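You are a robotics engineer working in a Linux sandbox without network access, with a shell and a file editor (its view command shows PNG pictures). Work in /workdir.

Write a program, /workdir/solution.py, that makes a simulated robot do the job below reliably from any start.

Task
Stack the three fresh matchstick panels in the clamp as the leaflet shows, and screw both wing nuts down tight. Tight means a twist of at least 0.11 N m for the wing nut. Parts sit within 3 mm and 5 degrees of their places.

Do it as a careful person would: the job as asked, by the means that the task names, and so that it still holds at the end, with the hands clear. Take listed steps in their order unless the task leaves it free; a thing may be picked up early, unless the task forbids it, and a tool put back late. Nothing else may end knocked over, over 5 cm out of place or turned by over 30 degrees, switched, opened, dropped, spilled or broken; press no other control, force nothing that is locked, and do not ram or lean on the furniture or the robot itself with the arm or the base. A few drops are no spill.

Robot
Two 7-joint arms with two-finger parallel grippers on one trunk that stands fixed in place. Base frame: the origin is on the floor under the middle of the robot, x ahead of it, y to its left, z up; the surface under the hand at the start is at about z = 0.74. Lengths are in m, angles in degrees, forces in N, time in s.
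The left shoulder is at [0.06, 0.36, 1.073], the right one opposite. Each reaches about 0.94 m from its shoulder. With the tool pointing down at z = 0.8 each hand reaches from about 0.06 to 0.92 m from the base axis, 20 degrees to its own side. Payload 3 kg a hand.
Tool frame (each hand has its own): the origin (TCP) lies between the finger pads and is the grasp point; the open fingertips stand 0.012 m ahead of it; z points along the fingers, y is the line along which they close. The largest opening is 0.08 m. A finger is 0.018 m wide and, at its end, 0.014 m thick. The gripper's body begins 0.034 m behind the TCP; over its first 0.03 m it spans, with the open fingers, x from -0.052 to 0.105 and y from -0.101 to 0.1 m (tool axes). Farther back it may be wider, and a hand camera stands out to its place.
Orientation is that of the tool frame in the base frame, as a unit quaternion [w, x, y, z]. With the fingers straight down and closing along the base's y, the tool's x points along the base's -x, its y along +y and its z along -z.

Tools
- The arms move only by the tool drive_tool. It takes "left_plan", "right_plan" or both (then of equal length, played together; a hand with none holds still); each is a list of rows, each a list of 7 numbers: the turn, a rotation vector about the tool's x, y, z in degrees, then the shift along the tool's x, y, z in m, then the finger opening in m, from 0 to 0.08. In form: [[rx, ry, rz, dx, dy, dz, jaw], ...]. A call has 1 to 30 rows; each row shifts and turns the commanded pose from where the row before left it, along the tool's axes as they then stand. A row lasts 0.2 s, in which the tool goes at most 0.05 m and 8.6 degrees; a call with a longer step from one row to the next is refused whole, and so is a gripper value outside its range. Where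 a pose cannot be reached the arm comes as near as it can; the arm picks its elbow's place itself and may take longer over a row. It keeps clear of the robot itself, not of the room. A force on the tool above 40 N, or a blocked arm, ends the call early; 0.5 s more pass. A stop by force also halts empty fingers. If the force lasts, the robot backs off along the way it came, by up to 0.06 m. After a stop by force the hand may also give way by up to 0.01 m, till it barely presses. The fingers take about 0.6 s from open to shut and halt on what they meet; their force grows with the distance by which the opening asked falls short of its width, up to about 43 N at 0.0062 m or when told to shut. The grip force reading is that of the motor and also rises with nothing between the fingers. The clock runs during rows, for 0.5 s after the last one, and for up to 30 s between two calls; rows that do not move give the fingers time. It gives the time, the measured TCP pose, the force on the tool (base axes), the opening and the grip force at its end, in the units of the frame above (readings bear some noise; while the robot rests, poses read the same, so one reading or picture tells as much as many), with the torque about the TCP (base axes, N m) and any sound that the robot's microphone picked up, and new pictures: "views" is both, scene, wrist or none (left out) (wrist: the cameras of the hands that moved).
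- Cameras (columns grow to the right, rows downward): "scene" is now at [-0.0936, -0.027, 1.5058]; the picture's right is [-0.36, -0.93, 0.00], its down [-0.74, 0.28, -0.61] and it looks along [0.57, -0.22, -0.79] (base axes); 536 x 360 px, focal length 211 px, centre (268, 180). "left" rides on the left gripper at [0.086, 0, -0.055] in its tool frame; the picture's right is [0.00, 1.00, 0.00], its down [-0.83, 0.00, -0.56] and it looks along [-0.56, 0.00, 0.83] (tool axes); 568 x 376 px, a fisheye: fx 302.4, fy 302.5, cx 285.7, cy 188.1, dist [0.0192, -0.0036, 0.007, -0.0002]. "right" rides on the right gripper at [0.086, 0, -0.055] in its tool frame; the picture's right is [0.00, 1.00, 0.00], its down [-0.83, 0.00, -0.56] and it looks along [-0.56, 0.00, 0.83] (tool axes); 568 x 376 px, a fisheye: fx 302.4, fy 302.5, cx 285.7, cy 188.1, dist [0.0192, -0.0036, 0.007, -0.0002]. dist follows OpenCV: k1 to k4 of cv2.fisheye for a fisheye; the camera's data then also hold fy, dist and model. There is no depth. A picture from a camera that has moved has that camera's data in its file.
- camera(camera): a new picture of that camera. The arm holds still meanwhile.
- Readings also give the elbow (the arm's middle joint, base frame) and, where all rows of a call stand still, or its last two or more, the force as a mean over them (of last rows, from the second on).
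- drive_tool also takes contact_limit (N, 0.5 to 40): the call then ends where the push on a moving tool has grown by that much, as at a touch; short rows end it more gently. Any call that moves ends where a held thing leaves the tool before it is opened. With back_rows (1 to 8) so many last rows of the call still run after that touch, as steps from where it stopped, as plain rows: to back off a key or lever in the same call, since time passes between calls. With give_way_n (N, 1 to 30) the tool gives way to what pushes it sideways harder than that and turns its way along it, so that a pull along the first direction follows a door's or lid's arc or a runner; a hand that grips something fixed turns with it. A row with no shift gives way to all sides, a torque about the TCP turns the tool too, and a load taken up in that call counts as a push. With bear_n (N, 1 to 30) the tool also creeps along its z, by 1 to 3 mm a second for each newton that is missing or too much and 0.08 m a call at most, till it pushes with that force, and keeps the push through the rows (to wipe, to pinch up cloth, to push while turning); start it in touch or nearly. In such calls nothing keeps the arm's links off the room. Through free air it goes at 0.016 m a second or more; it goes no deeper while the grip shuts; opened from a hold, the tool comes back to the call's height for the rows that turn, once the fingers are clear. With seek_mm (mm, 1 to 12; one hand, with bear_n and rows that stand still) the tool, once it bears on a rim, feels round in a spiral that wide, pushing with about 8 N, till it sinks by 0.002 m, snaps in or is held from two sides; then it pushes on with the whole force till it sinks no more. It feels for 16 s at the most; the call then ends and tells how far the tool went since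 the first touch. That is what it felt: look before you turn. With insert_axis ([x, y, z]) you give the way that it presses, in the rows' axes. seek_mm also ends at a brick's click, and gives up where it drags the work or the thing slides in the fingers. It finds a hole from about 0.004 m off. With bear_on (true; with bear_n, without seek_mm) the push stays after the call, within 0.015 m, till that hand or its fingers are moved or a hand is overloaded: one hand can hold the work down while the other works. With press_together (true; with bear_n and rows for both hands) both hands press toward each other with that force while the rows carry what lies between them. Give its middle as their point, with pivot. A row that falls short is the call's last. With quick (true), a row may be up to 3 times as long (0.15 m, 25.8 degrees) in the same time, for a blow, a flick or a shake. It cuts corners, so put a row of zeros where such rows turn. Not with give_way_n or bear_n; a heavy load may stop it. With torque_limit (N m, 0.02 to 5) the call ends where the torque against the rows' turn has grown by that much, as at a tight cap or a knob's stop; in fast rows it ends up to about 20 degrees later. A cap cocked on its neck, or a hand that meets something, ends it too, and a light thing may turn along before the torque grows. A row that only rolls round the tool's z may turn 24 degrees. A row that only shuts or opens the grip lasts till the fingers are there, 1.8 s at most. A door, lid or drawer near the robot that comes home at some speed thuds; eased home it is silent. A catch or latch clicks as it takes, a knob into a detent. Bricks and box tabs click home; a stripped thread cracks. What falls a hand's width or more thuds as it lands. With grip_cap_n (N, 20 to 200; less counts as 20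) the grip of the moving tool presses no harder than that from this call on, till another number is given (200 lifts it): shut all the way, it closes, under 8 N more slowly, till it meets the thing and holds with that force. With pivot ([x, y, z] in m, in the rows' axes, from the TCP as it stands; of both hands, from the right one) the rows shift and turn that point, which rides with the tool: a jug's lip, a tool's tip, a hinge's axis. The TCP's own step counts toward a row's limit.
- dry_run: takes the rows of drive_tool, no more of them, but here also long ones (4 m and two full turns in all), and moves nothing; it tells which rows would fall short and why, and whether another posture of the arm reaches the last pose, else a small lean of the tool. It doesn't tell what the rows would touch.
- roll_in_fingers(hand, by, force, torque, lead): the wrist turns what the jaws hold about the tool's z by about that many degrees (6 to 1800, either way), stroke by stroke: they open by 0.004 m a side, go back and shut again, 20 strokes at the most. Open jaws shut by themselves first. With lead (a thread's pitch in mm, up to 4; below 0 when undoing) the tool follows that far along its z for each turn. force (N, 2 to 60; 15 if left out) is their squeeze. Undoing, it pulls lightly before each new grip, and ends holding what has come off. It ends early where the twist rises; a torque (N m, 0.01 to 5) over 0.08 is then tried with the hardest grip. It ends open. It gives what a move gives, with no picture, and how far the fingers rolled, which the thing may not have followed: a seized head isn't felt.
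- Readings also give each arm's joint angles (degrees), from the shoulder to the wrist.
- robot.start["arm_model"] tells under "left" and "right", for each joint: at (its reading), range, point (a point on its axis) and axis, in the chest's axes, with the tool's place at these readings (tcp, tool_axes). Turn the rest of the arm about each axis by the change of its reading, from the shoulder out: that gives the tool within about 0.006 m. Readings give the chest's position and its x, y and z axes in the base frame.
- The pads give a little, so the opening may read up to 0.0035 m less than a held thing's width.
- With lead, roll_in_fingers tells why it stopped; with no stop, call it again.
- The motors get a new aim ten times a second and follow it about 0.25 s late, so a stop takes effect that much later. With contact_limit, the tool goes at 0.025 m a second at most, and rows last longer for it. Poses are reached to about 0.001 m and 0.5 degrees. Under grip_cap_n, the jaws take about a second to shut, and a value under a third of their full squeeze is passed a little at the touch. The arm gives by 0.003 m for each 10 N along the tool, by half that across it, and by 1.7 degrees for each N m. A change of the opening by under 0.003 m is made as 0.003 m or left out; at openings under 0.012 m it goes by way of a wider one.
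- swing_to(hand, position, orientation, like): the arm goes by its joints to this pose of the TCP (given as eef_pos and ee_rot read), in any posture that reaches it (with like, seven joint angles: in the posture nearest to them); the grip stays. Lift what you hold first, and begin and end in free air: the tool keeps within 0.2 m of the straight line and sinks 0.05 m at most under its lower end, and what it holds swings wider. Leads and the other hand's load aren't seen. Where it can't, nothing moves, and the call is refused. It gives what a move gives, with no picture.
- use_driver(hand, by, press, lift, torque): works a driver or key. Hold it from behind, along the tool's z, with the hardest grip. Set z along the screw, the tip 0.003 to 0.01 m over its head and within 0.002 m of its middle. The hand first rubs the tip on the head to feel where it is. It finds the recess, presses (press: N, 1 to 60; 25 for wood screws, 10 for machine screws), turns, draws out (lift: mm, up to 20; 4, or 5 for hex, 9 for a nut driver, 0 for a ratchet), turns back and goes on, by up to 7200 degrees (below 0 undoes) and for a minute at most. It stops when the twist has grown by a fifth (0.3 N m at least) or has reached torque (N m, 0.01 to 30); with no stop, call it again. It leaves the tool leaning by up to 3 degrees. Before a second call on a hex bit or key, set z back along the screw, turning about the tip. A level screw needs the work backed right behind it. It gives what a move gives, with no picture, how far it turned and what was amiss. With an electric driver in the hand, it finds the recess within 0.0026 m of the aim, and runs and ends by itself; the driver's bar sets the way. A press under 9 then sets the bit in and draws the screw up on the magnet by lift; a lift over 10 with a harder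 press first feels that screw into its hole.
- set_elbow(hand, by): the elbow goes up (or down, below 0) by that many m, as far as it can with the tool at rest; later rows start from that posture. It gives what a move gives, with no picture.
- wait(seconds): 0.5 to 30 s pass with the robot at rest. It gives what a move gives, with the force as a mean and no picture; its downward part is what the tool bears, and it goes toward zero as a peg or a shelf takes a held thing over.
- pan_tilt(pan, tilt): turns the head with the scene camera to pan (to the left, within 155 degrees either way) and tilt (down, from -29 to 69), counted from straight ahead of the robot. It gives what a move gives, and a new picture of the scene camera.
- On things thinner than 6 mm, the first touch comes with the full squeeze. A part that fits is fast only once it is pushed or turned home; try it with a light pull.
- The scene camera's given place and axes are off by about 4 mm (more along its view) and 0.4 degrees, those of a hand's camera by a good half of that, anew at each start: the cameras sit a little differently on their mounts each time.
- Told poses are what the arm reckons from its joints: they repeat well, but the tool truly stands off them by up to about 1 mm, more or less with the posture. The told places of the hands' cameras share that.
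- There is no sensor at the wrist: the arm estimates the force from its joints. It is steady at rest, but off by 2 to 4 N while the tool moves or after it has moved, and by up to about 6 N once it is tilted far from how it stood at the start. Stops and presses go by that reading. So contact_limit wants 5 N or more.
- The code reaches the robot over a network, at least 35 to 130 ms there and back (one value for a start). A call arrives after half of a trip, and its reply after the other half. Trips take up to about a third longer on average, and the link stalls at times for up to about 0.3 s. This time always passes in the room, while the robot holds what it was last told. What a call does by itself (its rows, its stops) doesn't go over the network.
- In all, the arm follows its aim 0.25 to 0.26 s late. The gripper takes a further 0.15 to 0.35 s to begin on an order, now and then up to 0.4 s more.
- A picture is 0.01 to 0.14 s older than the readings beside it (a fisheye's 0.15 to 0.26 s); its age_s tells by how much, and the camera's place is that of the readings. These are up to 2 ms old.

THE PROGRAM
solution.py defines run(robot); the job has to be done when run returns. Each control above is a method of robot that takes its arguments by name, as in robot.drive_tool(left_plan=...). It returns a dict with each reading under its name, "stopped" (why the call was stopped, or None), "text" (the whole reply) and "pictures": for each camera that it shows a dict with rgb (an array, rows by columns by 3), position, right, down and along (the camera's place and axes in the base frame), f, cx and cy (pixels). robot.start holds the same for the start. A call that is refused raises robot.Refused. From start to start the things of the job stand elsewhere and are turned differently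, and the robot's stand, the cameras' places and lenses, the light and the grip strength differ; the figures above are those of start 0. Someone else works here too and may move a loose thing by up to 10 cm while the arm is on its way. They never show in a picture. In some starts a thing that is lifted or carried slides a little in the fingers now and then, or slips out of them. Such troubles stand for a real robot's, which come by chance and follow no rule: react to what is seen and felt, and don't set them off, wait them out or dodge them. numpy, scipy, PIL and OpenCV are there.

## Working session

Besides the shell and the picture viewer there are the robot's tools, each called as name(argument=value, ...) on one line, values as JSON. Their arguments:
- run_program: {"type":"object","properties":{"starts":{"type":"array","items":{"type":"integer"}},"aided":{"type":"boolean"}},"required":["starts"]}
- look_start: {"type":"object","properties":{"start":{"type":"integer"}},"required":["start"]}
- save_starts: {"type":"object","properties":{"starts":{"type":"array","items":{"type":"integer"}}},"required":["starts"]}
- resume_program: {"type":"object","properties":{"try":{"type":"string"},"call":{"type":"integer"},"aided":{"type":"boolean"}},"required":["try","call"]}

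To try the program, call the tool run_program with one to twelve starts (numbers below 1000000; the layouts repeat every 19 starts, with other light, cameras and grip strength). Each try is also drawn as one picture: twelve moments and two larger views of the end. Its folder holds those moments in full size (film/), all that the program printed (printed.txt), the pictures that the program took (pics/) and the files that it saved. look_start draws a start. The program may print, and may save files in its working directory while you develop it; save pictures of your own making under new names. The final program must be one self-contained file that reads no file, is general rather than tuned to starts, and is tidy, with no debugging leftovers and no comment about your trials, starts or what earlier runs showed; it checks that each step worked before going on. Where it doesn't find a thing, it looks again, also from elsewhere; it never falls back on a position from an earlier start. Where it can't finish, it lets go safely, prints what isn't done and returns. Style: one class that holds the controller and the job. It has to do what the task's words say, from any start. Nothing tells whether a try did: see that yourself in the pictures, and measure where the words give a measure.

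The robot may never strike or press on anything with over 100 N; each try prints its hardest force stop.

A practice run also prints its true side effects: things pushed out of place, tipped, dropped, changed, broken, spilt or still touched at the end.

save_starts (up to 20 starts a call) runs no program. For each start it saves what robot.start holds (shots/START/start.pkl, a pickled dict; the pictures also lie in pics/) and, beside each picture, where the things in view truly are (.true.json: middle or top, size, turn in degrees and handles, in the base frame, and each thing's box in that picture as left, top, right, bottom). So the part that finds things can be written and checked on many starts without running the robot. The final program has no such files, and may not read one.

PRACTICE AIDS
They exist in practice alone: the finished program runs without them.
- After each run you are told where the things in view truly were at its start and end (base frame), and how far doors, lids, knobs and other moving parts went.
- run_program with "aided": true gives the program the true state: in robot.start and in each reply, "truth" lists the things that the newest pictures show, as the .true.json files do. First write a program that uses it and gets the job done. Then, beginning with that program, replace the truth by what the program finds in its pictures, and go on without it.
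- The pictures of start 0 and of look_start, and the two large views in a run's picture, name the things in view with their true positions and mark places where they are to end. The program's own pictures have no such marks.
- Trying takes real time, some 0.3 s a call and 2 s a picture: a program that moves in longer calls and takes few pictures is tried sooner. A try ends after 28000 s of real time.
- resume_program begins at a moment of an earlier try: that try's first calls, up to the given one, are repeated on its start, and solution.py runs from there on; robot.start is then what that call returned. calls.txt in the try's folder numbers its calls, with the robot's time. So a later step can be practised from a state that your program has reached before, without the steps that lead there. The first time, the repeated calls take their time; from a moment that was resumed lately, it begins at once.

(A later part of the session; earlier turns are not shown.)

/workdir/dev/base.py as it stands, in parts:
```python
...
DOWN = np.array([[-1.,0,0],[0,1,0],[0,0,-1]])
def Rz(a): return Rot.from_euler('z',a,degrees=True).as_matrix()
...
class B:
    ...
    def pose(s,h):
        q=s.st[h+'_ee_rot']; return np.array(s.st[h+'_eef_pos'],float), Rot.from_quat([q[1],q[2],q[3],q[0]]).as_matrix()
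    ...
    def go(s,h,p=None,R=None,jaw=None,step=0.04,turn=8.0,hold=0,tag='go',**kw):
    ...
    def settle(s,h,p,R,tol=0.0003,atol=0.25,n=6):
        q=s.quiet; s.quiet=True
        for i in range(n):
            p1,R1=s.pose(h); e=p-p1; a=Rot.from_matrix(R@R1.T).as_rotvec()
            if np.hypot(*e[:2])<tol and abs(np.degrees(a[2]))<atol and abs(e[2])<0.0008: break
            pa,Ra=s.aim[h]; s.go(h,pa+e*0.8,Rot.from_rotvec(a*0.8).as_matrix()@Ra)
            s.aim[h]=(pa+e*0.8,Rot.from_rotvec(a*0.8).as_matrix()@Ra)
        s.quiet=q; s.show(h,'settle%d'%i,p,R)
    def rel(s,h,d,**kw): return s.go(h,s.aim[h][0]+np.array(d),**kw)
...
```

```bash
cd /workdir && cat src/20_vision.py src/30_find.py
```

```text
    # ---------------------------------------------------------------- pictures

    def make_view(self, hand, picture, tool, jaw):
        """A picture with its camera, its colours scaled so that grey is grey and the mat's green is one."""
        image = cv2.GaussianBlur(picture["rgb"].astype(np.float32), (0, 0), 0.6)
        red, green, blue = np.moveaxis(image, 2, 0)
        mat = (green > 1.03 * red) & (green > 1.15 * blue) & (red > 0.98 * blue) & (green > 25)
        if mat.mean() > 0.04:
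            gain = MAT_COLOUR / np.median(image[mat], axis=0)
            grey = (self.likeness(image * gain, "white") > 0.2) & (image.max(axis=2) < 245)
            if grey.mean() > 0.02:
                white = np.median(image[grey], axis=0)
                gain = gain[1] * white[1] / white
            self.gain[hand] = gain
        told = np.eye(4)
        told[:3, :3] = Rotation.from_matrix(np.array([picture[k] for k in ("right", "down", "along")]).T).as_matrix()
        told[:3, 3] = picture["position"]
        return SimpleNamespace(hand=hand, image=image * self.gain[hand], told=told, tool=tool, lens=picture,
                               hiders=[(tool, planes) for planes in self.finger_planes(jaw)])

    def finger_planes(self, jaw):
        """The fingers and the gripper's body with some room round them, as they stand in the camera's way."""
        solids = [self.box((-0.05, 0.024), (-0.11, 0.11), (-0.08, -0.034))]
        for side in (-1, 1):
            inner = jaw / 2 - 0.001
            tip = self.box((-0.011, 0.011), (side * inner, side * (inner + 0.017)), (-0.010, 0.014))
            root = self.box((-0.013, 0.013), (side * (inner + 0.012), side * (inner + 0.045)), (-0.04, -0.03))
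            solids += [tip, np.vstack([tip[tip[:, 2] < 0], root])]
        return [self.planes(solid) for solid in solids]

    def camera(self, view):
        return view.told @ self.mount[view.hand]

    def project(self, view, points, camera=None):
        """The pixels of points in a fisheye picture."""
        camera = self.camera(view) if camera is None else camera
        local = (points - camera[:3, 3]) @ camera[:3, :3]
        lens, radius = view.lens, np.hypot(local[..., 0], local[..., 1]) + 1e-12
        angle = np.arctan2(radius, local[..., 2])
        bent = np.minimum(angle, 1.4) ** 2
        scale = angle * (1 + bent * np.polyval(np.array(lens["dist"])[::-1], bent)) / radius
        return local[..., :2] * scale[..., None] * (lens["f"], lens["fy"]) + (lens["cx"] - 0.5, lens["cy"] - 0.5)

    @staticmethod
    def sample(image, pixels):
        pixels = pixels.astype(np.float32)
        return cv2.remap(image, pixels[..., 0], pixels[..., 1], cv2.INTER_LINEAR)

    def in_sight(self, view, points, hiders=()):
        """Which points lie within the picture and behind none of the solids, given as (pose, planes)."""
        pixels = self.project(view, points)
        seen = ((pixels > 4) & (pixels < np.array(view.image.shape[1::-1]) - 5)).all(axis=1)
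        eye = self.camera(view)[:3, 3]
        for pose, planes in [*view.hiders, *hiders]:
            normals = planes[:, :3] @ pose[:3, :3].T
            height = normals @ (eye - pose[:3, 3]) + planes[:, 3] + 0.0002
            rate = (points[seen] - eye) @ normals.T + 1e-12
            reach = -height / rate
            enters = np.where(rate < 0, reach, 0).max(axis=1, initial=0)
            seen[seen] = enters >= np.where(rate > 0, reach, 1).min(axis=1, initial=1)
        return seen

    @staticmethod
    def likeness(image, colour):
        """How much each pixel looks like one of the kit's materials, from 0 to 1."""
        red, green, blue = np.moveaxis(image, -1, 0)
        light = (red + green + blue) / 3
        warm, yellow = (red - green) / (light + 0.08), (green - blue) / (light + 0.08)

        def ramp(value, low, high):
            return np.clip((value - low) / (high - low), 0, 1)

        if colour == "wood":
            return ramp(warm, -0.08, -0.01) * ramp(warm + yellow, 0.05, 0.14)
        if colour == "brass":
            return ramp(warm, -0.07, 0.0) * ramp(yellow - 0.6 * warm, 0.17, 0.29)
        if colour == "teal":
            return ramp(-warm, 0.06, 0.14) * ramp(warm + yellow, 0.02, -0.08)
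        if colour == "mat":
            return ramp(-warm, 0.02, 0.08) * ramp(warm + yellow, -0.02, 0.06) * ramp(yellow, 0.08, 0.18)
        grey = ramp(np.hypot(warm, yellow), 0.24, 0.12)
        if colour == "white":
            return grey * ramp(light, 0.9, 2.1)
        if colour == "black":
            return grey * ramp(light, 1.3, 0.7)
        return grey

    # ---------------------------------------------------------------- measuring by edges

    def edge_matches(self, view, kind, pose, reach, hiders):
        """For the model's edge points that a view shows, the nearest fitting edge within so many pixels."""
        model = self.models[kind]
        to_eye = self.apply(np.linalg.inv(pose), self.camera(view)[:3, 3]) - model.points
        to_eye /= np.linalg.norm(to_eye, axis=1, keepdims=True)
        first, second = (to_eye * model.first).sum(axis=1), (to_eye * model.second).sum(axis=1)
        outline = (first * second < 0) & ~model.rim
        sharp = (model.first * model.second).sum(axis=1) < 0.5
        crease = np.where(model.rim, first > 0.3, sharp & (np.minimum(first, second) > 0))
        chosen = np.flatnonzero(outline | crease)
        own = [(pose, planes) for planes in model.planes] if len(model.planes) > 1 else []
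        chosen = chosen[self.in_sight(view, self.apply(pose, model.points[chosen]), [*own, *hiders])]
        if len(chosen) < 5:
            return None
        points = model.points[chosen]
        pixels = self.project(view, self.apply(pose, points))
        along = self.project(view, self.apply(pose, points + 1e-4 * model.along[chosen])) - pixels
        along /= np.linalg.norm(along, axis=1, keepdims=True) + 1e-12
        normal = along[:, ::-1] * (1, -1)
        outward = self.project(view, self.apply(pose, points + 1e-4 * (model.first + model.second)[chosen])) - pixels
        normal *= np.where((normal * outward).sum(axis=1) < 0, -1, 1)[:, None]

        steps = np.arange(-2 * reach - 3, 2 * reach + 4) / 2
        lines = pixels[:, None] + steps[:, None] * normal[:, None]
        profile = sum(self.sample(view.image, lines + side * along[:, None]) for side in (-1, 0, 1)) / 3
        like = np.zeros(profile.shape[:2])
        for colour in np.unique(model.colours[chosen]):
            rows = model.colours[chosen] == colour
            like[rows] = self.likeness(profile[rows], colour)
        if kind == "nut":
            like = np.maximum(like, 0.6 * (profile[..., 0] > 1.8))
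        light = profile.mean(axis=2)
        shiny = model.colours[chosen] == "steel"
        profile[shiny] = 3 * (profile[shiny] - light[shiny, :, None])
        slope = np.linalg.norm(profile[:, 2:] - profile[:, :-2], axis=2)
        before, here, after = slope[:, 1:-3], slope[:, 2:-2], slope[:, 3:-1]
        inside, outside, steps = like[:, :-6], like[:, 6:], steps[3:-3]
        fits = np.where(outline[chosen, None], inside * (1 - 0.6 * outside), 0.5 * np.maximum(inside, outside))
        contrast = here / (light[:, 3:-3] + 0.3)
        score = np.sqrt(contrast) * fits * ((here >= before) & (here > after) & (contrast > 0.04))
        rows, best = np.arange(len(chosen)), (score * np.exp(-(steps / reach) ** 2)).argmax(axis=1)
        before, here, after = before[rows, best], here[rows, best], after[rows, best]
        offset = steps[best] + np.clip(0.25 * (after - before) / (2 * here - before - after + 1e-9), -0.25, 0.25)
        return SimpleNamespace(view=view, points=points, normal=normal, outline=outline[chosen],
                               found=pixels + offset[:, None] * normal, weight=np.minimum(score[rows, best] / 0.4, 1))

    def fit(self, kind, guess, views, spread, reaches=(8, 5, 3, 2, 2), hiders=(), calibrate=False):
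        """Fit a thing's pose to its edges in some views; returns the pose and the share of edges that agree.

        spread tells how far the guess may be off along and about x, y and z, in m and degrees.
        With calibrate, the way that the camera sits on its mount is fitted as well.
        """
        hand = views[0].hand
        mount = self.mount[hand]
        scale = np.array([*spread, 0.3] + ([0.002] * 3 + [0.25] * 3 if calibrate else []))
        state = np.zeros(len(scale))

        def unpack(values):
            values = values * scale
            seat = self.moved(np.eye(4), values[7:10], values[10:]) if calibrate else None
            return self.moved(guess, values[:3], values[3:6]), values[6], seat

        def errors(values):
            pose, swell, seat = unpack(values)
            return np.concatenate([
                ((self.project(m.view, self.apply(pose, m.points), m.view.told @ seat if calibrate else None)
                  - m.found) * m.normal).sum(axis=1) + swell * m.outline for m in matches])

        for reach in reaches:
            matches = [self.edge_matches(view, kind, unpack(state)[0], reach, hiders) for view in views]
            matches = [m for m in matches if m]
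            if not matches:
                self.mount[hand] = mount
                return guess, 0.0
            weight = np.concatenate([m.weight for m in matches])
            error = errors(state)
            slopes = np.array([(errors(state + 1e-3 * unit) - error) / 1e-3 for unit in np.eye(len(state))]).T
            step = np.zeros(len(state))
            for tolerance in (reach, reach / 2, reach / 4, reach / 4):
                trust = weight / (1 + ((error + slopes @ step) / tolerance) ** 2) ** 2 / tolerance
                step = -np.linalg.solve(slopes.T @ (slopes * trust[:, None]) + np.eye(len(state)),
                                        slopes.T @ (trust * error) + state)
            state += step
            if calibrate:
                self.mount[hand] = unpack(state)[2]
        outline = np.concatenate([m.outline for m in matches])
        agreed = (np.abs(errors(state)) < 1.2) & (weight > 0.25)
        self.dbg = matches, errors(state), unpack(state)
        return unpack(state)[0], agreed[outline].sum() / max(outline.sum(), 20)

    # ---------------------------------------------------------------- finding things

    def chart(self, views, level, middle, half, feature, hiders=()):
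        """A feature of the pictures laid out on a level plane; returns the grid, the values and what was seen."""
        x, y = (np.arange(m - h, m + h, CELL) for m, h in zip(middle, half))
        grid = np.stack([*np.meshgrid(x, y, indexing="ij"), np.full((len(x), len(y)), level)], axis=2)
        total, weights = np.zeros(grid.shape[:2]), np.zeros(grid.shape[:2])
        for view in views:
            away = grid - view.told[:3, 3]
            weight = self.in_sight(view, grid.reshape(-1, 3), hiders).reshape(grid.shape[:2])
            weight = weight * (away[..., 2] / np.linalg.norm(away, axis=2)) ** 6
            total += weight * self.sample(feature(view.image), self.project(view, grid))
            weights += weight
        return grid, total / (weights + 1e-9), weights > 0.004

    @staticmethod
    def patch_mean(values, seen, yaw, inner, outer):
        """Round each cell, the mean over a turned rectangle without an inner one, and how much of it was seen."""
        side = np.arange(-(np.hypot(*outer) // (2 * CELL)) - 1, np.hypot(*outer) // (2 * CELL) + 2) * CELL
        x, y = np.meshgrid(side, side, indexing="ij")
        cos, sin = np.cos(np.radians(yaw)), np.sin(np.radians(yaw))
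        along, across = 2 * np.abs(x * cos + y * sin), 2 * np.abs(y * cos - x * sin)
        patch = (along <= outer[0]) & (across <= outer[1]) & ~((along < inner[0]) & (across < inner[1]))
        total, share = (cv2.filter2D(layer.astype(np.float32), -1, (patch / patch.sum()).astype(np.float32),
                                     borderType=cv2.BORDER_CONSTANT) for layer in (values * seen, seen))
        return total / np.maximum(share, 0.5), share

    def candidates(self, kind, views, middle, half, floor=MAT, hiders=(), count=6):
        """Rough poses of things of a kind that lie at about the level of a floor, the likeliest first."""
        size = np.full(2, 0.018) if kind in ROUND else np.array(SIZE[kind][:2]) + 0.014 * (kind == "bed")
        level = floor + (0.0 if kind in ROUND else 0.014)
        grid, like, seen = self.chart(views, level, middle, half, lambda im: self.likeness(im, COLOUR[kind]), hiders)
        if kind == "nut":
            like = cv2.morphologyEx(like, cv2.MORPH_CLOSE, np.ones((5, 5), np.uint8))
        yaws = np.arange(0, 180, 6) if kind not in ROUND else [0]
        scores = []
        for yaw in yaws:
            inside = self.patch_mean(like, seen, yaw, (0, 0), size)[0]
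            if kind in ROUND:
                around = self.patch_mean(like, seen, yaw, size + 0.022, size + 0.036)[0]
            else:
                ends = self.patch_mean(like, seen, yaw, size + 0.008, size + (0.03, 0))[0]
                sides = self.patch_mean(like, seen, yaw, size + 0.008, size + (0, 0.03))[0]
                around = np.maximum(ends, sides) * 0.6 + (ends + sides) * 0.2
            scores.append(inside - around)
        best, turn = np.max(scores, axis=0), np.argmax(scores, axis=0)
        best[~self.on_work_area(grid, 0.0 if kind == "bed" else 0.07)] = 0
        found = []
        while len(found) < count and best.max() > 0.15:
            cell = np.unravel_index(best.argmax(), best.shape)
            pose = self.pose((*grid[cell][:2], floor + SIZE[kind][2] / 2), z=yaws[turn[cell]])
            found.append((best[cell], pose))
            best[(np.abs(self.apply(np.linalg.inv(pose), grid)[..., :2]) < size * 0.5 + 0.012).all(axis=2)] = 0
        return found

    def on_work_area(self, points, margin):
        """Whether points lie over the board, within a margin round it, or between it and the leaflet."""
        x, y, _ = np.moveaxis(self.apply(np.linalg.inv(self.board), points), -1, 0)
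        return (np.abs(x) < BOARD[0] / 2 + margin) & (-BOARD[1] / 2 - margin < y) & (y < BOARD[1] / 2 + 2 * margin)

    def find_leaflet(self, views):
        """The middle of the leaflet's foot, from the dark line that it leaves on the table."""
        def line(image):
            light = image.min(axis=2)
            filled = cv2.morphologyEx(light, cv2.MORPH_CLOSE, np.ones((7, 7), np.uint8))
            return np.clip((filled - light) / filled.clip(0.1) / 0.2, 0, 1) * (filled > 1.1)

        grid, lines, seen = self.chart(views, TABLE, self.board[:2, 3] + (0.25, 0), (0.2, 0.45), line)
        seen &= self.apply(np.linalg.inv(self.board), grid)[..., 1] > BOARD[1] / 2 + 0.008
        yaws = np.arange(60, 121)
        scores = np.array([self.patch_mean(lines, seen, yaw, (0, 0), (LEAFLET[1], 0.005))[0] for yaw in yaws])
        k, *cell = np.unravel_index((scores - 4 * (grid[..., 0] - grid[0, 0, 0]) * 0.5).argmax(), scores.shape)
        self.dbg = lines * seen, scores.max(), scores[k, cell[0], cell[1]]
        return self.pose(grid[tuple(cell)], z=yaws[k] - 90)

    def find_board(self, views):
        """The pose of the green board; its y points away from the robot."""
        grid, like, seen = self.chart(views, MAT, (0.55, -0.1), (0.35, 0.75), lambda im: self.likeness(im, "mat"))
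        _, labels, stats, _ = cv2.connectedComponentsWithStats(((like > 0.5) & seen).astype(np.uint8))
        cells = grid[labels == 1 + stats[1:, cv2.CC_STAT_AREA].argmax()][:, :2]
        middle, (length, width), yaw = cv2.minAreaRect(cells.astype(np.float32))
        return self.pose((*middle, MAT), z=(yaw + 90 * (length < width)) % 180 - 180)

    def outline_score(self, kind, pose, crops):
        """How well a thing's filled outline covers the pixels of its colour, and no others."""
        score = 0.0
        for view, corner, like, seen in crops:
            drawn = np.zeros(like.shape, np.uint8)
            for solid in self.models[kind].solids:
                pixels = (self.project(view, self.apply(pose, solid)) - corner) * 8
                cv2.fillConvexPoly(drawn, cv2.convexHull(pixels.astype(np.int32)), 1, shift=3)
            common = (drawn * like).sum()
            score += common / ((drawn * seen).sum() + like.sum() - common + 1)
        return score / len(crops)

    def orient(self, kind, place, views, hiders=()):
        """The pose of a collar or nut that lies near a place, any way up, and how well it fits."""
        crops, rays = [], []
        for view in views:
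            middle, camera = self.project(view, place), self.camera(view)
            if not self.in_sight(view, place[None], hiders)[0]:
                continue
            depth = np.linalg.norm(place - camera[:3, 3])
            reach = int(0.036 * view.lens["f"] / depth)
            corner = np.round(middle).astype(int) - reach
            pixels = corner + np.stack(np.meshgrid(*[np.arange(2 * reach + 1)] * 2), axis=2)
            steps = np.linalg.pinv((self.project(view, place + 1e-3 * np.eye(3)) - middle).T / 1e-3)
            points = place + (pixels - middle) @ steps.T
            seen = self.in_sight(view, points.reshape(-1, 3), hiders).reshape(pixels.shape[:2])
            like = self.likeness(self.sample(view.image, pixels), COLOUR[kind]) * seen
            count, labels = cv2.connectedComponents(cv2.dilate((like > 0.4).astype(np.uint8), np.ones((3, 3))))
            near = like * np.exp(-(np.linalg.norm(pixels - middle, axis=2) / (0.4 * reach)) ** 2)
            if count > 1:
                like = like * (labels == 1 + np.bincount(labels.ravel(), near.ravel())[1:].argmax())
                crops.append((view, corner, like, seen))
                rays.append(((points * like[..., None]).sum(axis=(0, 1)) / like.sum(), camera[:3, 3]))
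        if not crops:
            return None, 0.0
        across = [np.eye(3) - np.outer(a - eye, a - eye) / ((a - eye) @ (a - eye)) for a, eye in rays]
        across.append(np.diag((0, 0, 0.01)))
        middle = np.linalg.solve(sum(across), sum(m @ a for m, a in zip(across, [a for a, _ in rays] + [place])))
        poses = [self.pose(middle) @ turn for turn in self.lies[kind]]
        poses.sort(key=lambda pose: -self.outline_score(kind, pose, crops))
        views = [crop[0] for crop in crops]
        fits = [self.fit(kind, pose, views, (0.004,) * 3 + (12,) * 3, (6, 4, 3, 2, 2), hiders) for pose in poses[:6]]
        scores = [(self.outline_score(kind, pose, crops) + share) / 2 for pose, share in fits]
        return fits[np.argmax(scores)][0], max(scores)

    def ways_to_lie(self, kind):
        """Turns that cover the ways a round part can lie, with the middle of its outline at the origin."""
        spins = range(0, 180, 30) if kind == "nut" else [0]
        turns = [self.pose(z=yaw) for yaw in (range(0, 180, 15) if kind == "nut" else [0])]
        for lean in (30, 60, 90, 125, 155) if kind == "nut" else (30, 60, 90):
            for heading in np.arange(0, 360, 24 / np.sin(np.radians(lean))):
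                turns += [self.pose(x=lean, z=heading) @ self.pose(z=spin) for spin in spins]
        return [turn @ self.pose((0, 0, 0.0025 * (kind == "nut"))) for turn in turns]
```

```bash
cd /workdir && cat dev/h.py dev/base.py dev/t10.py
```

```text
import sys,pickle,glob,time,numpy as np,cv2
from scipy.spatial.transform import Rotation as Rot
np.set_printoptions(suppress=True,linewidth=220,precision=2)
src=''.join(open(f).read() for f in sorted(glob.glob('/workdir/src/*.py')))
open('/workdir/dev/main.py','w').write(src)
sys.path.insert(0,'/workdir/dev')
from main import *
NAMES={'fresh panel':'panel','caul':'caul','clamp beam':'beam','collar':'collar','wing nut':'nut','clamp bed':'bed','clamp kit leaflet':'leaflet','clamp kit board':'board'}
def blank():
    j=ClampJob.__new__(ClampJob); j.models=j.kit_models(); j.mount={h:np.eye(4) for h in HANDS}; j.gain={h:np.full(3,1/110,np.float32) for h in HANDS}
    j.lies={k:j.ways_to_lie(k) for k in ROUND}
    return j
def tool(pos,q):
    T=np.eye(4); T[:3,:3]=Rot.from_quat([q[1],q[2],q[3],q[0]]).as_matrix(); T[:3,3]=pos; return T
def loadset(s):
    d=pickle.load(open(f'/workdir/data/{s}.pkl','rb')); j=blank(); V=[]; T={}
    for v in d['views']:
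        w=j.make_view(v['hand'],v['pic'],tool(v['pos'],v['rot']),v['jaw']); w.tag=v['tag']; V.append(w)
        for t in v['truth']: T[(t['name'],round(t['centre'][0],2),round(t['centre'][1],2))]=t
    for t in d['start']['truth']: T[(t['name'],round(t['centre'][0],2),round(t['centre'][1],2))]=t
    things=[]
    for t in T.values():
        k=NAMES.get(t['name'])
        if k:
            c=np.array(t['centre'],float)
            if k=='bed': c[2]=BED
            if k=='panel': c[2]=RISER+0.00375
            if k in('collar','nut') and t['tilt'] in(0,180): c[2]=t['foot_top_z'][0]+SIZE[k][2]/2
            things.append((k,j.pose(c,z=t['yaw']),t))
    return j,V,things
def overlay(j,m,pose,sc=3,crop=True,pad=20):
    v=m.view; im=np.clip(v.image*110,0,255).astype(np.uint8)[:,:,::-1]
    px=j.project(v,j.apply(pose,m.points))
    lo=np.maximum(px.min(0)-pad,0).astype(int); hi=(px.max(0)+pad).astype(int)
    if not crop: lo=np.array([0,0]); hi=np.array([568,376])
    im=im[lo[1]:hi[1],lo[0]:hi[0]]
    if sc>20: sc=sc/max(im.shape[:2])
    im=cv2.resize(im,None,fx=sc,fy=sc,interpolation=cv2.INTER_CUBIC)
    for p,f,w,o in zip(px,m.found,m.weight,m.outline):
        a=tuple(np.round((p-lo+.5)*sc-.5).astype(int)); b=tuple(np.round((f-lo+.5)*sc-.5).astype(int))
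        if w>0.1: cv2.line(im,a,b,(0,0,255),1)
        cv2.circle(im,a,1,((0,255,0) if o else (255,255,0)) if w>0.25 else (255,0,255),-1)
    return im
def sheet(ims,cols,out):
    h=max(i.shape[0] for i in ims); w=max(i.shape[1] for i in ims); o=np.zeros((h*((len(ims)+cols-1)//cols),w*cols,3),np.uint8)
    for k,i in enumerate(ims): o[k//cols*h:k//cols*h+i.shape[0],k%cols*w:k%cols*w+i.shape[1]]=i
    cv2.imwrite(out,o)
import numpy as np, cv2, pickle, time
from scipy.spatial.transform import Rotation as Rot
np.set_printoptions(suppress=True,linewidth=200)
DOWN = np.array([[-1.,0,0],[0,1,0],[0,0,-1]])
def Rz(a): return Rot.from_euler('z',a,degrees=True).as_matrix()
def Ry(a): return Rot.from_euler('y',a,degrees=True).as_matrix()
def Rx(a): return Rot.from_euler('x',a,degrees=True).as_matrix()
CAM=np.array([0.086,0,-0.055])
class B:
    def __init__(s,robot):
        s.r=robot; s.st=robot.start; s.jaw={h:min(0.08,float(s.st[h+'_gripper_width'])) for h in('left','right')}; s.n=0
        s.aim={h:s.pose(h) for h in('left','right')}; s.quiet=False
    def pose(s,h):
        q=s.st[h+'_ee_rot']; return np.array(s.st[h+'_eef_pos'],float), Rot.from_quat([q[1],q[2],q[3],q[0]]).as_matrix()
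    def rows(s,h,p,R,jaw,step=0.04,turn=8.0):
        p0,R0=s.aim[h]
        rv=Rot.from_matrix(R0.T@R).as_rotvec()
        n=int(max(1,np.ceil(np.linalg.norm(p-p0)/step),np.ceil(np.degrees(np.linalg.norm(rv))/turn)))
        out=[];Rc=R0
        for i in range(n):
            out.append([*np.degrees(rv/n),*(Rc.T@(p-p0)/n),jaw]); Rc=Rc@Rot.from_rotvec(rv/n).as_matrix()
        return [[float(v) for v in r] for r in out]
    def go(s,h,p=None,R=None,jaw=None,step=0.04,turn=8.0,hold=0,tag='go',**kw):
        p0,R0=s.aim[h]; p=p0 if p is None else np.array(p,float); R=R0 if R is None else R
        if jaw is not None: s.jaw[h]=jaw
        rows=s.rows(h,p,R,s.jaw[h],step,turn)+[[0,0,0,0,0,0,s.jaw[h]]]*hold
        s.aim[h]=(p,R)
        while rows:
            s.st=s.r.drive_tool(**{h+'_plan':rows[:30]},**kw); rows=rows[30:]
            if s.st['stopped']: print('STOP',s.st['stopped']); s.aim[h]=s.pose(h); break
        if not s.quiet: s.show(h,tag,p,R)
        return s.st
    def show(s,h,tag,p=None,R=None):
        p1,R1=s.pose(h)
        if p is None: p,R=s.aim[h]
        print(tag,h[0],np.round(p1,4),'e',np.round((p1-p)*1000,1),np.round(np.degrees(Rot.from_matrix(R1@R.T).as_rotvec()),1),'F',s.st[h+'_wrist_force'],'T',s.st[h+'_torque'],'w',s.st[h+'_gripper_width'],s.st[h+'_finger_force'],'j7',s.st[h+'_joint angles'][6],'t',s.st['clock'],[l for l in s.st['text'].split('\n') if 'sound' in l or 'heard' in l] or '')
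    def settle(s,h,p,R,tol=0.0003,atol=0.25,n=6):
        q=s.quiet; s.quiet=True
        for i in range(n):
            p1,R1=s.pose(h); e=p-p1; a=Rot.from_matrix(R@R1.T).as_rotvec()
            if np.hypot(*e[:2])<tol and abs(np.degrees(a[2]))<atol and abs(e[2])<0.0008: break
            pa,Ra=s.aim[h]; s.go(h,pa+e*0.8,Rot.from_rotvec(a*0.8).as_matrix()@Ra)
            s.aim[h]=(pa+e*0.8,Rot.from_rotvec(a*0.8).as_matrix()@Ra)
        s.quiet=q; s.show(h,'settle%d'%i,p,R)
    def rel(s,h,d,**kw): return s.go(h,s.aim[h][0]+np.array(d),**kw)
    def snap(s,h,name=None):
        r=s.r.camera(camera=h); pic=r['pictures'][h]
        s.n+=1; s.truth=r.get('truth')
        pickle.dump({'pic':pic,'truth':r.get('truth'),'pose':s.pose(h) if h!='scene' else None},open(f'snap_{name or s.n}.pkl','wb'))
        return pic
    def tell(s,name):
        for t in s.st.get('truth') or []:
            if t['name']==name: print('   truth',name,t['centre'],t['yaw'],t['tilt'])
from h import *
from scipy.optimize import least_squares
import copy
GAM=float(sys.argv[1]); OUT={}
def locate(j,v,things,M0):
    j.mount[v.hand]=M0; x=np.zeros(10); bed=[p for k,p,t in things if k=='bed'][0]
    H=[(bed,p) for p in j.models['bed'].planes]
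    for reach in (6,4,3,2,2):
        ms=[]
        for k,p,t in things:
            if k in('bed','panel','caul'):
                m=j.edge_matches(v,k,p,reach,H if k!='bed' else [])
                if m:
                    g=np.full(len(m.points),{'bed':0,'panel':1,'caul':2}[k])
                    if k=='bed': g[(m.points[:,2]>-1e-6)&(np.hypot(abs(m.points[:,0])-STUD_X,m.points[:,1])<.0045)]=3
                    ms.append((j.apply(p,m.points),m,g))
        w=np.concatenate([m.weight for _,m,_ in ms])
        def f(x):
            C=v.told@j.moved(M0,x[:3]*1e-3,x[3:6])
            return np.concatenate([((j.project(v,X,C)-m.found)*m.normal).sum(1)+x[6+g]*m.outline for X,m,g in ms])
        r=least_squares(lambda x:np.r_[f(x)*np.sqrt(w),x[6:]*1.0,x[:6]*.02],x,loss='cauchy',f_scale=reach/4); x=r.x
        j.mount[v.hand]=j.moved(M0,x[:3]*1e-3,x[3:6])
    J=r.jac; cov=np.linalg.inv(J.T@J)
    return j.mount[v.hand],x[6:],np.median(abs(f(x))[w>.3]),np.sqrt(np.diag(cov)[:3]).max()
SW=[];RS=[]
for s in map(int,sys.argv[2:]):
    j,V,things=loadset(s); bed=[p for k,p,t in things if k=='bed'][0]
    for h in HANDS:
        vs=[v for v in V if v.hand==h]
        j.fit('bed',bed,[v for v in vs if v.tag in('bed','survey')],(.005,.005,.0005,.1,.1,2),reaches=(12,8,5,3,2,2),calibrate=True); M0=j.mount[h]
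        R=[(v,)+locate(j,v,things,M0) for v in vs]; R=[r for r in R if r[4]<0.7]
        Mm=np.mean([np.r_[j.gap(np.eye(4),r[1])[0],j.gap(np.eye(4),r[1])[1]] for r in R],0); M=j.moved(np.eye(4),Mm[:3],Mm[3:])
        if len(sys.argv)<6: print(s,h,'bedcal',j.gap(np.eye(4),M0)[0]*1e3,j.gap(np.eye(4),M0)[1],'full',Mm[:3]*1e3,Mm[3:])
        for v,m,sw,rs,sd in R:
            true=v.told@m@np.linalg.inv(M)@np.linalg.inv(v.told)@v.tool; a=j.gap(v.tool,true); SW.append(sw); RS.append(np.r_[rs,a[0]*1e3,a[1]])
            if len(sys.argv)<6: print('    ',v.tag[:9].ljust(9),(v.tool-bed)[:3,3],'%4.0f'%j.yaw(v.tool),'err',a[0]*1e3,a[1],'sw',sw,'r%.2f sd%.2f'%(rs,sd))
        OUT[s,h]=M
print('swell',np.mean(SW,0),'res',np.mean(RS,0)[0],'std',np.std(RS,0)[1:]); pickle.dump(OUT,open('/tmp/M.pkl','wb'))
```

```bash
cd /workdir && ls runs/007_start0 runs/008_start0 | head -80; cat dev/e4.py; cat dev/e5.py; sed -n 1,60p runs/007_start0/calls.txt | cut -c1-150
```

```text
runs/007_start0:
calls.txt
film
film.png
pics
printed.txt
snap_after0.pkl
snap_after1.pkl
snap_after2.pkl
snap_after3.pkl
snap_after4.pkl
snap_after5.pkl
snap_down0.pkl
snap_down1.pkl
snap_down2.pkl
snap_down3.pkl
snap_down4.pkl
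snap_down5.pkl
snap_held0.pkl
snap_held1.pkl
snap_held2.pkl
snap_held3.pkl
snap_held4.pkl
snap_held5.pkl
snap_over0.pkl
snap_over1.pkl
snap_over2.pkl
snap_over3.pkl
snap_over4.pkl
snap_over5.pkl
solution.py

runs/008_start0:
calls.txt
film
film.png
pics
printed.txt
snap_after0.pkl
snap_after1.pkl
snap_held0.pkl
snap_held1.pkl
snap_nheld.pkl
snap_nover.pkl
snap_npre.pkl
snap_over0.pkl
snap_over1.pkl
snap_pre0.pkl
snap_pre1.pkl
solution.py
def run(robot):
    b=B(robot)
    h='right'
    R=Rz(-90)@DOWN; p=np.array([0.539,-0.17,0.92])
    b.go('left',[0.5,0.35,1.05])
    b.go(h,p,R)
    def show(t):
        p1,R1=b.pose(h); print(t,np.round((p1-p)*1000,1),np.round(np.degrees(Rot.from_matrix(R1@R.T).as_rotvec()),2),b.st[h+'_wrist_force'],b.st[h+'_torque'],b.st['clock'])
    for i in range(3):
        b.st=robot.drive_tool(right_plan=[[0,0,0,0,0,0,0.08]]); show('zero')
    b.st=robot.wait(seconds=1); show('wait')
    for i in range(5):
        b.st=robot.drive_tool(right_plan=[[0,0,0,0.0003,0,0,0.08]]); show('+.3x')
    for i in range(5):
        b.st=robot.drive_tool(right_plan=[[0,0,0,-0.0003,0,0,0.08]]); show('-.3x')
    for i in range(4):
        b.st=robot.drive_tool(right_plan=[[0,0,0.2,0,0,0,0.08]]); show('+.2deg')
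    for i in range(4):
        b.st=robot.drive_tool(right_plan=[[0,0,0,0,0,0.005,0.08]]); show('+5z')
    for k in range(3):
        b.go(h,p+[0.05,0.03,0.05],R)
        for i in range(4):
            b.go(h,p,R); show('corr')
    for i in range(3):
        b.st=robot.drive_tool(right_plan=[[0,0,0,0,0,0.003,0.08]]*3,contact_limit=5); show('cl')
    print(b.st['text'])
    print(b.st.keys())
    b.go(h,p,R)
    for i in range(3):
        b.st=robot.drive_tool(right_plan=[[0,0,22.5,0,0,0,0.08]]*8); show('roll+')
        b.st=robot.drive_tool(right_plan=[[0,0,-22.5,0,0,0,0.08]]*8); show('roll-')
    print(b.st['text'])
    r=robot.dry_run(right_plan=[[0,0,0,0,0,0.5,0.08]]); print(r)
    r=robot.dry_run(right_plan=[[0,0,0,0,0,0.05,0.08]]); print(r)
    r=robot.dry_run(right_plan=[[0,0,-170,0,0,0.0,0.08]]); print(r)
def run(robot):
    b=B(robot)
    bed=np.array([0.539,-0.17])
    YAW={'left':-90,'right':90}; PARK={'left':[0.5,0.25,1.0],'right':[0.5,-0.5,1.0]}
    for h in YAW: b.go(h,PARK[h],Rz(YAW[h])@DOWN)
    z=0.770
    seq=[('left',[0.434,0.065,0.762],0.0075,-90),('right',[0.444,-0.41,0.762],0.010,-90),('left',[0.524,0.065,0.762],0.0075,-90),('right',[0.534,-0.41,0.762],0.010,-90),('left',[0.614,0.065,0.762],0.0075,-90),('right',[0.609,-0.5,0.752],0.018,-89.4)]
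    for k,(h,c,t,yaw) in enumerate(seq):
        print('=====',k)
        R=Rz(YAW[h]+yaw+90)@DOWN; off=R[:,0]*0.012+[0,0,0.0135]
        g=np.array(c)+off
        b.go(h,g+[0,0,0.06],R,jaw=0.065); b.go(h,g,step=0.02); b.settle(h,g,R)
        b.go(h,jaw=0.0,grip_cap_n=25,tag='grip')
        b.snap(h,f'held{k}')
        b.go(h,[g[0],g[1],0.89])
        R=Rz(YAW[h])@DOWN; off=R[:,0]*0.012+[0,0,0.0135]
        top=np.array([*bed,0.858])+off
        b.go(h,top+[0,0,0.02],R); b.go(h,top); b.settle(h,top,R); b.snap(h,f'over{k}')
        goal=z+0.0135
        for zz in (top[2]-0.006,top[2]-0.012,top[2]-0.03,goal+0.02,goal+0.003,goal-0.002):
            if zz>b.pose(h)[0][2]: continue
            b.rel(h,[0,0,zz-b.pose(h)[0][2]],step=0.004,contact_limit=8,tag='down')
            if b.st['stopped']: break
        b.snap(h,f'down{k}')
        b.go(h,jaw=0.052,tag='open'); b.rel(h,[0,0,0.1]); b.snap(h,f'after{k}'); b.tell(['fresh panel','caul','clamp beam'][0 if k%2==0 else 1 if k<5 else 2])
        b.go(h,PARK[h])
        z+=t
1 3.0 s drive_tool
2 6.0 s drive_tool
3 7.9 s drive_tool
4 9.1 s drive_tool
5 9.9 s drive_tool
6 10.7 s drive_tool
7 11.5 s drive_tool
8 12.3 s drive_tool
9 13.1 s drive_tool
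10 13.8 s drive_tool
11 15.6 s drive_tool
12 15.7 s camera
13 16.9 s drive_tool
14 18.9 s drive_tool
15 19.7 s drive_tool
16 20.4 s drive_tool
17 21.2 s drive_tool
18 22.2 s drive_tool
19 23.0 s drive_tool
20 23.8 s drive_tool
21 24.6 s drive_tool
22 24.6 s camera
23 25.6 s drive_tool
24 26.6 s drive_tool
25 28.2 s drive_tool
26 30.8 s drive_tool
27 32.4 s drive_tool
28 33.4 s drive_tool
29 33.5 s camera
30 35.1 s drive_tool
31 36.2 s drive_tool
32 36.3 s camera
33 39.9 s drive_tool
34 41.5 s drive_tool
35 42.7 s drive_tool
36 43.4 s drive_tool
37 44.2 s drive_tool
38 46.0 s drive_tool
39 46.1 s camera
40 47.3 s drive_tool
41 49.3 s drive_tool
42 50.1 s drive_tool
43 50.9 s drive_tool
44 51.6 s drive_tool
45 52.4 s drive_tool
46 53.2 s drive_tool
47 53.3 s camera
48 54.3 s drive_tool
49 55.3 s drive_tool
50 56.9 s drive_tool
51 59.0 s drive_tool
52 60.6 s drive_tool
53 61.6 s drive_tool
54 61.7 s camera
55 63.3 s drive_tool
56 64.5 s drive_tool
57 64.5 s camera
58 67.0 s drive_tool
59 69.5 s drive_tool
60 70.7 s drive_tool
```

```bash
cd /workdir && cat dev/e6.py; grep -n camera runs/008_start0/calls.txt | tail -12; sed -n 20,45p runs/007_start0/printed.txt | cut -c1-200
```

```text
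def run(robot):
    b=B(robot)
    bed=np.array([0.5393,-0.1697]); h='right'
    for k,(c,sy) in enumerate([([0.636,-0.229,0.752],-1),([0.706,-0.312,0.74],1)]):
        print('=====',k)
        R=DOWN; off=np.array([0,0,0.0145])
        g=np.array(c)+off
        b.go(h,[g[0],g[1],0.93],R,jaw=0.04); b.go(h,g+[0,0,0.02]); b.snap(h,f'pre{k}'); b.go(h,g,step=0.005,contact_limit=8); b.settle(h,g,R)
        b.go(h,jaw=0.0,grip_cap_n=25,tag='grip')
        b.go(h,[g[0],g[1],0.89]); b.snap(h,f'held{k}')
        top=np.array([bed[0],bed[1]+sy*0.072,0.858])+off
        b.go(h,top+[0,0,0.02],R); b.go(h,top); b.settle(h,top,R); b.snap(h,f'over{k}')
        goal=0.8305+0.0145
        for zz in (top[2]-0.012,goal-0.003):
            b.rel(h,[0,0,zz-b.pose(h)[0][2]],step=0.004,contact_limit=8,tag='down')
            if b.st['stopped']: break
        b.go(h,jaw=0.035,tag='open'); b.rel(h,[0,0,0.04]); b.snap(h,f'after{k}'); b.tell('collar')
    R=Rz(47)@DOWN; g=np.array([0.378,-0.234,0.752+0.0145])
    b.go(h,[g[0],g[1],0.92],R,jaw=0.04); b.go(h,g+[0,0,0.03]); b.snap(h,'npre'); b.go(h,g,step=0.005,contact_limit=8); b.settle(h,g,R)
    b.go(h,jaw=0.0,grip_cap_n=25,tag='grip'); b.go(h,[g[0],g[1],0.90]); b.snap(h,'nheld'); b.tell('wing nut')
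    R=Rz(170)@DOWN
    top=np.array([bed[0],bed[1]-0.072,0.858+0.0145])
    b.go(h,top+[0,0,0.02],R); b.go(h,top); b.settle(h,top,R); b.snap(h,'nover'); b.tell('wing nut')
150:150 165.7 s camera
154:154 172.8 s camera
164:164 183.5 s camera
172:172 189.7 s camera
176:176 193.4 s camera
179:179 196.5 s camera
189:189 205.8 s camera
198:198 213.5 s camera
203:203 218.8 s camera
206:206 222.2 s camera
216:216 232.2 s camera
225:225 241.6 s camera
   truth fresh panel [0.614, 0.065, 0.766] -90.0 0
   truth fresh panel [0.524, 0.065, 0.766] -90.0 0
   truth fresh panel [0.54, -0.169, 0.774] -90.0 0
go l [0.5006 0.2494 1.0001] e [ 0.6 -0.6  0.1] [ 0.   0.1 -0.2] F [1.3, 0.9, 0.3] T [0.0, 0.13, -0.05] w 0.052 0.1 j7 -76.1 t 39.9 
===== 1
go r [ 0.4437 -0.422   0.8351] e [-0.3  0.  -0.4] [-0.1 -0.2 -0.2] F [-0.6, -1.5, 3.9] T [0.04, -0.06, -0.11] w 0.065 0.0 j7 -102.4 t 41.5 
go r [ 0.4429 -0.4216  0.775 ] e [-1.1  0.4 -0.5] [-0.1 -0.1 -0.1] F [0.0, -1.1, 0.4] T [0.01, 0.15, 0.03] w 0.065 0.1 j7 -113.6 t 42.7 
settle2 r [ 0.4443 -0.422   0.7758] e [0.3 0.  0.3] [ 0.   0.  -0.1] F [0.1, -1.7, 2.3] T [0.02, 0.1, 0.03] w 0.065 0.0 j7 -113.4 t 44.2 
grip r [ 0.4444 -0.4221  0.7758] e [-0.2  0.1  0.2] [-0.1 -0.1 -0.2] F [-0.4, -2.2, 5.3] T [-0.13, 0.17, 0.04] w 0.0414 24.3 j7 -113.4 t 46.0 
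go r [ 0.4427 -0.4226  0.8898] e [-1.3 -0.6 -0.2] [-0.1 -0.1 -0.2] F [2.8, 0.4, 1.3] T [-0.09, 0.37, -0.08] w 0.0414 24.5 j7 -95.1 t 47.3 
go r [ 0.5391 -0.1818  0.8904] e [ 0.1  0.2 -1.1] [ 0.   0.  -0.1] F [-0.3, -0.2, 0.4] T [-0.05, -0.01, -0.17] w 0.0414 25.3 j7 -71.0 t 49.3 
go r [ 0.5385 -0.1824  0.8711] e [-0.5 -0.4 -0.4] [ 0.2 -0.  -0.2] F [0.4, -0.2, 1.2] T [-0.02, 0.12, -0.06] w 0.0414 24.7 j7 -71.4 t 50.1 
settle4 r [ 0.5392 -0.182   0.8707] e [ 0.2  0.  -0.8] [ 0.   0.  -0.1] F [-1.1, -0.5, -0.3] T [-0.01, -0.04, -0.11] w 0.0414 24.2 j7 -71.4 t 53.2 
down r [ 0.5392 -0.1822  0.8666] e [ 0.   0.1 -0. ] [ 0.1 -0.  -0.2] F [-1.0, -0.1, 2.2] T [-0.06, 0.04, -0.02] w 0.0414 24.1 j7 -71.5 t 54.3 
down r [ 0.5392 -0.1822  0.8593] e [ 0.   0.1 -0.2] [ 0.1 -0.  -0.2] F [-0.5, -0.5, 1.9] T [-0.1, -0.03, -0.01] w 0.0414 24.6 j7 -71.6 t 55.3 
down r [ 0.5392 -0.1819  0.8409] e [ 0.   0.4 -0.8] [ 0.3  0.  -0.2] F [1.1, 0.0, 2.4] T [-0.1, 0.18, 0.0] w 0.0414 24.0 j7 -73.1 t 56.9 
down r [ 0.539  -0.1826  0.8116] e [-0.2 -0.3 -0.2] [ 0.1 -0.  -0.2] F [-0.1, -1.7, 2.4] T [0.1, -0.03, -0.01] w 0.0414 24.8 j7 -73.9 t 59.0 
down r [ 0.5389 -0.1822  0.7941] e [-0.3  0.1 -0.1] [ 0.1 -0.  -0.2] F [1.2, -2.2, 1.6] T [0.07, 0.17, 0.11] w 0.0414 23.9 j7 -74.2 t 60.6 
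down r [ 0.5395 -0.182   0.7912] e [0.3 0.3 2.1] [ 0.1 -0.  -0.2] F [0.3, -2.2, 6.8] T [0.01, 0.25, 0.01] w 0.0414 24.4 j7 -74.2 t 61.6 
open r [ 0.5396 -0.182   0.7912] e [0.4 0.3 2.1] [ 0.1 -0.  -0.2] F [1.8, -0.5, 2.0] T [-0.09, 0.24, 0.03] w 0.0524 0.1 j7 -74.2 t 63.3 
go r [ 0.5389 -0.1833  0.8892] e [-0.3 -1.   0.1] [ 0.1 -0.  -0.2] F [1.4, 0.0, 1.8] T [-0.16, 0.33, -0.06] w 0.0524 0.0 j7 -71.3 t 64.5 
   truth caul [0.534, -0.41, 0.767] -90.0 0
   truth caul [0.54, -0.17, 0.782] -90.0 0
go r [ 0.4999 -0.5006  0.9995] e [-0.1 -0.6 -0.5] [ 0.1 -0.2  0. ] F [1.2, 1.0, 2.6] T [-0.15, 0.18, 0.01] w 0.0524 0.0 j7 -103.6 t 67.0 
===== 2
go l [0.5239 0.0774 0.835 ] e [-0.1  0.4 -0.5] [ 0.2  0.  -0.2] F [0.9, 0.3, 1.3] T [0.1, 0.11, 0.03] w 0.065 0.1 j7 -53.9 t 69.5 
```

```bash
cd /workdir && cat > dev/e12.py <<'EOF'
def run(robot):
    b=B(robot); h='right'; b.quiet=True; b.jaw[h]=0.0
    p0,R0=b.pose(h); p0=np.array([0.5393,-0.1817,0.8715]); R0=Rz(90)@DOWN
    for dx,dy,da in [(1,0,0),(-1,0,0),(0,1,0),(0,-1,0),(1.5,0,0),(-1.5,0,0),(0,1.5,0),(0,-1.5,0),(2,0,0),(-2,0,0),(0,2,0),(0,-2,0),(0,0,1),(0,0,-1),(0,0,1.5),(0,0,-1.5),(3,0,0),(0,3,0),(0,0,0)]:
        p=p0+[dx/1e3,dy/1e3,0]; R=Rz(da)@R0
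        b.go(h,p,R); b.show=lambda *a:None; b.settle(h,p,R,tol=0.0002,atol=0.15); q0,r0=b.pose(h)
        st=b.rel(h,[0,0,-0.012],step=0.003,contact_limit=8); q1,r1=b.pose(h)
        print((dx,dy,da),'start',np.round((q0-p0)*1e3,1),'%.2f'%np.degrees(Rot.from_matrix(r0@R0.T).as_rotvec()[2]),'end',np.round((q1-p0)*1e3,1),'%.2f'%np.degrees(Rot.from_matrix(r1@R0.T).as_rotvec()[2]),st['right_wrist_force'],st['right_torque'],'STOP' if st['stopped'] else '',[ (t['centre'],t['tilt']) for t in st.get('truth') or [] if t['name']=='caul' and t['centre'][2]>0.8])
        b.rel(h,[0,0,p0[2]-b.aim[h][0][2]],step=0.005)
EOF
cat dev/base.py dev/e12.py > solution.py
```

```text
(no output)
```

resume_program(try="007_start0", call=47, aided=true)

```text
start 0: the program ran to its end; ended at 206 s after 171 calls; force stops 0; side effects: clamp caul is still touched; picture: runs/017_start0/film.png
truly, at the start (base frame, m): fresh panel middle [0.614, 0.065, 0.766], turned -90.0 degrees; caul middle [0.534, -0.41, 0.767], turned -90.0 degrees; fresh panel middle [0.524, 0.065, 0.766], turned -90.0 degrees; caul middle [0.444, -0.41, 0.767], turned -90.0 degrees; fresh panel middle [0.434, 0.065, 0.766], turned -90.0 degrees; clamp beam middle [0.609, -0.5, 0.761], turned -89.0 degrees; collar middle [0.636, -0.229, 0.757], turned 120.0 degrees; collar middle [0.706, -0.312, 0.745], turned 169.0 degrees; wing nut middle [0.345, -0.172, 0.748], turned 90.0 degrees; wing nut middle [0.378, -0.234, 0.762], turned 47.0 degrees; clamp bed middle [0.539, -0.17, 0.803], turned -90.0 degrees; clamp kit board middle [0.524, -0.17, 0.751], turned -90.0 degrees; clamp kit leaflet middle [0.834, -0.187, 0.873], turned -84.0 degrees
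truly, at the end (base frame, m): fresh panel middle [0.614, 0.065, 0.766], turned -90.0 degrees; caul middle [0.534, -0.41, 0.767], turned -90.0 degrees; fresh panel middle [0.524, 0.065, 0.766], turned -90.0 degrees; caul middle [0.54, -0.169, 0.862], turned -90.0 degrees; fresh panel middle [0.54, -0.169, 0.774], turned -90.0 degrees; clamp beam middle [0.609, -0.5, 0.761], turned -89.0 degrees; collar middle [0.636, -0.229, 0.757], turned 120.0 degrees; collar middle [0.706, -0.312, 0.745], turned 169.0 degrees; wing nut middle [0.345, -0.172, 0.748], turned 90.0 degrees; wing nut middle [0.378, -0.234, 0.762], turned 47.0 degrees; clamp bed middle [0.539, -0.17, 0.803], turned -90.0 degrees; clamp kit board middle [0.524, -0.17, 0.751], turned -90.0 degrees; clamp kit leaflet middle [0.834, -0.187, 0.873], turned -84.0 degrees
7, 0.851], 0)]
STOP stopped in row 5 (right hand): the force on the tool changed by as much as was asked; the commanded pose now lies on the row's line, as far along as the tool got
(2, 0, 0) start [ 2.1 -0.2 -0.5] -0.32 end [ 2.4  0.  -3.5] -0.32 [-0.6, -1.5, 1.8] [0.0, 0.03, 0.13] STOP [([0.542, -0.169, 0.859], 0)]
(-2, 0, 0) start [-2.3 -0.3 -0.3] 0.16 end [ -1.5   0.2 -11.8] 0.08 [1.1, 0.4, 2.8] [-0.04, 0.08, 0.09]  [([0.538, -0.169, 0.851], 0)]
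STOP stopped in row 4 (right hand): the force on the tool changed by as much as was asked; the commanded pose now lies on the row's line, as far along as the tool got
(0, 2, 0) start [0.6 2.1 0.1] 0.32 end [ 0.8  2.3 -3.7] 0.32 [1.6, -2.3, 3.0] [0.02, 0.23, 0.1] STOP [([0.54, -0.167, 0.859], 0)]
(0, -2, 0) start [ 0.1 -2.   0.2] 0.00 end [  0.4  -1.8 -12.2] 0.00 [-1.5, -1.2, 2.8] [0.06, 0.02, 0.1]  [([0.54, -0.171, 0.851], 0)]
STOP stopped in row 5 (right hand): the force on the tool changed by as much as was asked; the commanded pose now lies on the row's line, as far along as the tool got
(0, 0, 1) start [0.2 0.5 0.2] 0.97 end [ 0.1  0.1 -4.4] 0.89 [-0.4, -1.1, 1.7] [-0.06, -0.02, 0.06] STOP [([0.539, -0.169, 0.858], 0)]
(0, 0, -1) start [-1.  -0.5 -0.1] -0.97 end [ -0.5  -0.3 -12.2] -0.97 [-0.5, -1.2, 0.9] [0.19, 0.2, 0.04]  [([0.539, -0.17, 0.851], 0)]
STOP stopped in row 4 (right hand): the force on the tool changed by as much as was asked; the commanded pose now lies on the row's line, as far along as the tool got
(0, 0, 1.5) start [-0.7  0.1  0.2] 1.30 end [-0.4  0.1 -4.1] 1.13 [1.6, -1.8, 4.1] [0.14, 0.21, -0.03] STOP [([0.539, -0.169, 0.859], 0)]
(0, 0, -1.5) start [-0.3 -0.4 -0.4] -1.13 end [ -0.5  -0.3 -12.1] -0.97 [-0.1, 0.0, 1.4] [-0.15, 0.08, 0.02]  [([0.539, -0.17, 0.851], 0)]
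STOP stopped in row 5 (right hand): the force on the tool changed by as much as was asked; the commanded pose now lies on the row's line, as far along as the tool got
(3, 0, 0) start [3.  0.2 0.3] 0.08 end [ 3.1  0.3 -3.8] 0.08 [-0.1, -1.8, 4.6] [-0.03, 0.01, -0.02] STOP [([0.543, -0.169, 0.859], 0)]
STOP stopped in row 4 (right hand): the force on the tool changed by as much as was asked; the commanded pose now lies on the row's line, as far along as the tool got
(0, 3, 0) start [0.  3.1 0.6] 0.32 end [ 0.   3.2 -3.7] 0.32 [0.6, -1.5, 3.3] [-0.01, 0.0, 0.02] STOP [([0.539, -0.166, 0.859], 0)]
(0, 0, 0) start [0.  0.  0.4] -0.16 end [  0.2   0.1 -11.5] -0.16 [0.5, -0.2, 0.8] [-0.03, 0.14, 0.0]  [([0.54, -0.169, 0.851], 0)]
```

```bash
cd /workdir && grep -v ^STOP runs/017_start0/printed.txt | cut -c1-75 | head -12
```

```text
(1, 0, 0) start [ 0.7 -0.1 -0.3] 0.40 end [ 1.   0.6 -4. ] 0.40 [0.9, -1.7,
(-1, 0, 0) start [-1.7  0.3  0.4] 0.40 end [ -1.1   0.3 -11.4] 0.40 [1.7, -
(0, 1, 0) start [-0.6  1.4  0.4] 0.32 end [ -0.1   0.7 -11.7] 0.16 [2.0, -1
(0, -1, 0) start [ 0.5 -0.6  0.4] -0.32 end [  0.   -1.  -11.6] -0.16 [-0.6
(1.5, 0, 0) start [0.9 0.5 0.3] 0.32 end [ 1.   0.2 -3.8] 0.32 [-0.2, -1.3,
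(-1.5, 0, 0) start [-1.9  0.4 -0.3] -0.16 end [ -1.4  -0.5 -12.6] -0.16 [1.
(0, 1.5, 0) start [0.  1.4 0.7] -0.16 end [ 0.2  1.5 -3.8] -0.16 [-0.5, -2.
(0, -1.5, 0) start [ 0.2 -1.3 -0.1] 0.32 end [  0.   -1.2 -11.7] 0.32 [0.5,
(2, 0, 0) start [ 2.1 -0.2 -0.5] -0.32 end [ 2.4  0.  -3.5] -0.32 [-0.6, -1
(-2, 0, 0) start [-2.3 -0.3 -0.3] 0.16 end [ -1.5   0.2 -11.8] 0.08 [1.1, 0
(0, 2, 0) start [0.6 2.1 0.1] 0.32 end [ 0.8  2.3 -3.7] 0.32 [1.6, -2.3, 3.
(0, -2, 0) start [ 0.1 -2.   0.2] 0.00 end [  0.4  -1.8 -12.2] 0.00 [-1.5, 
```

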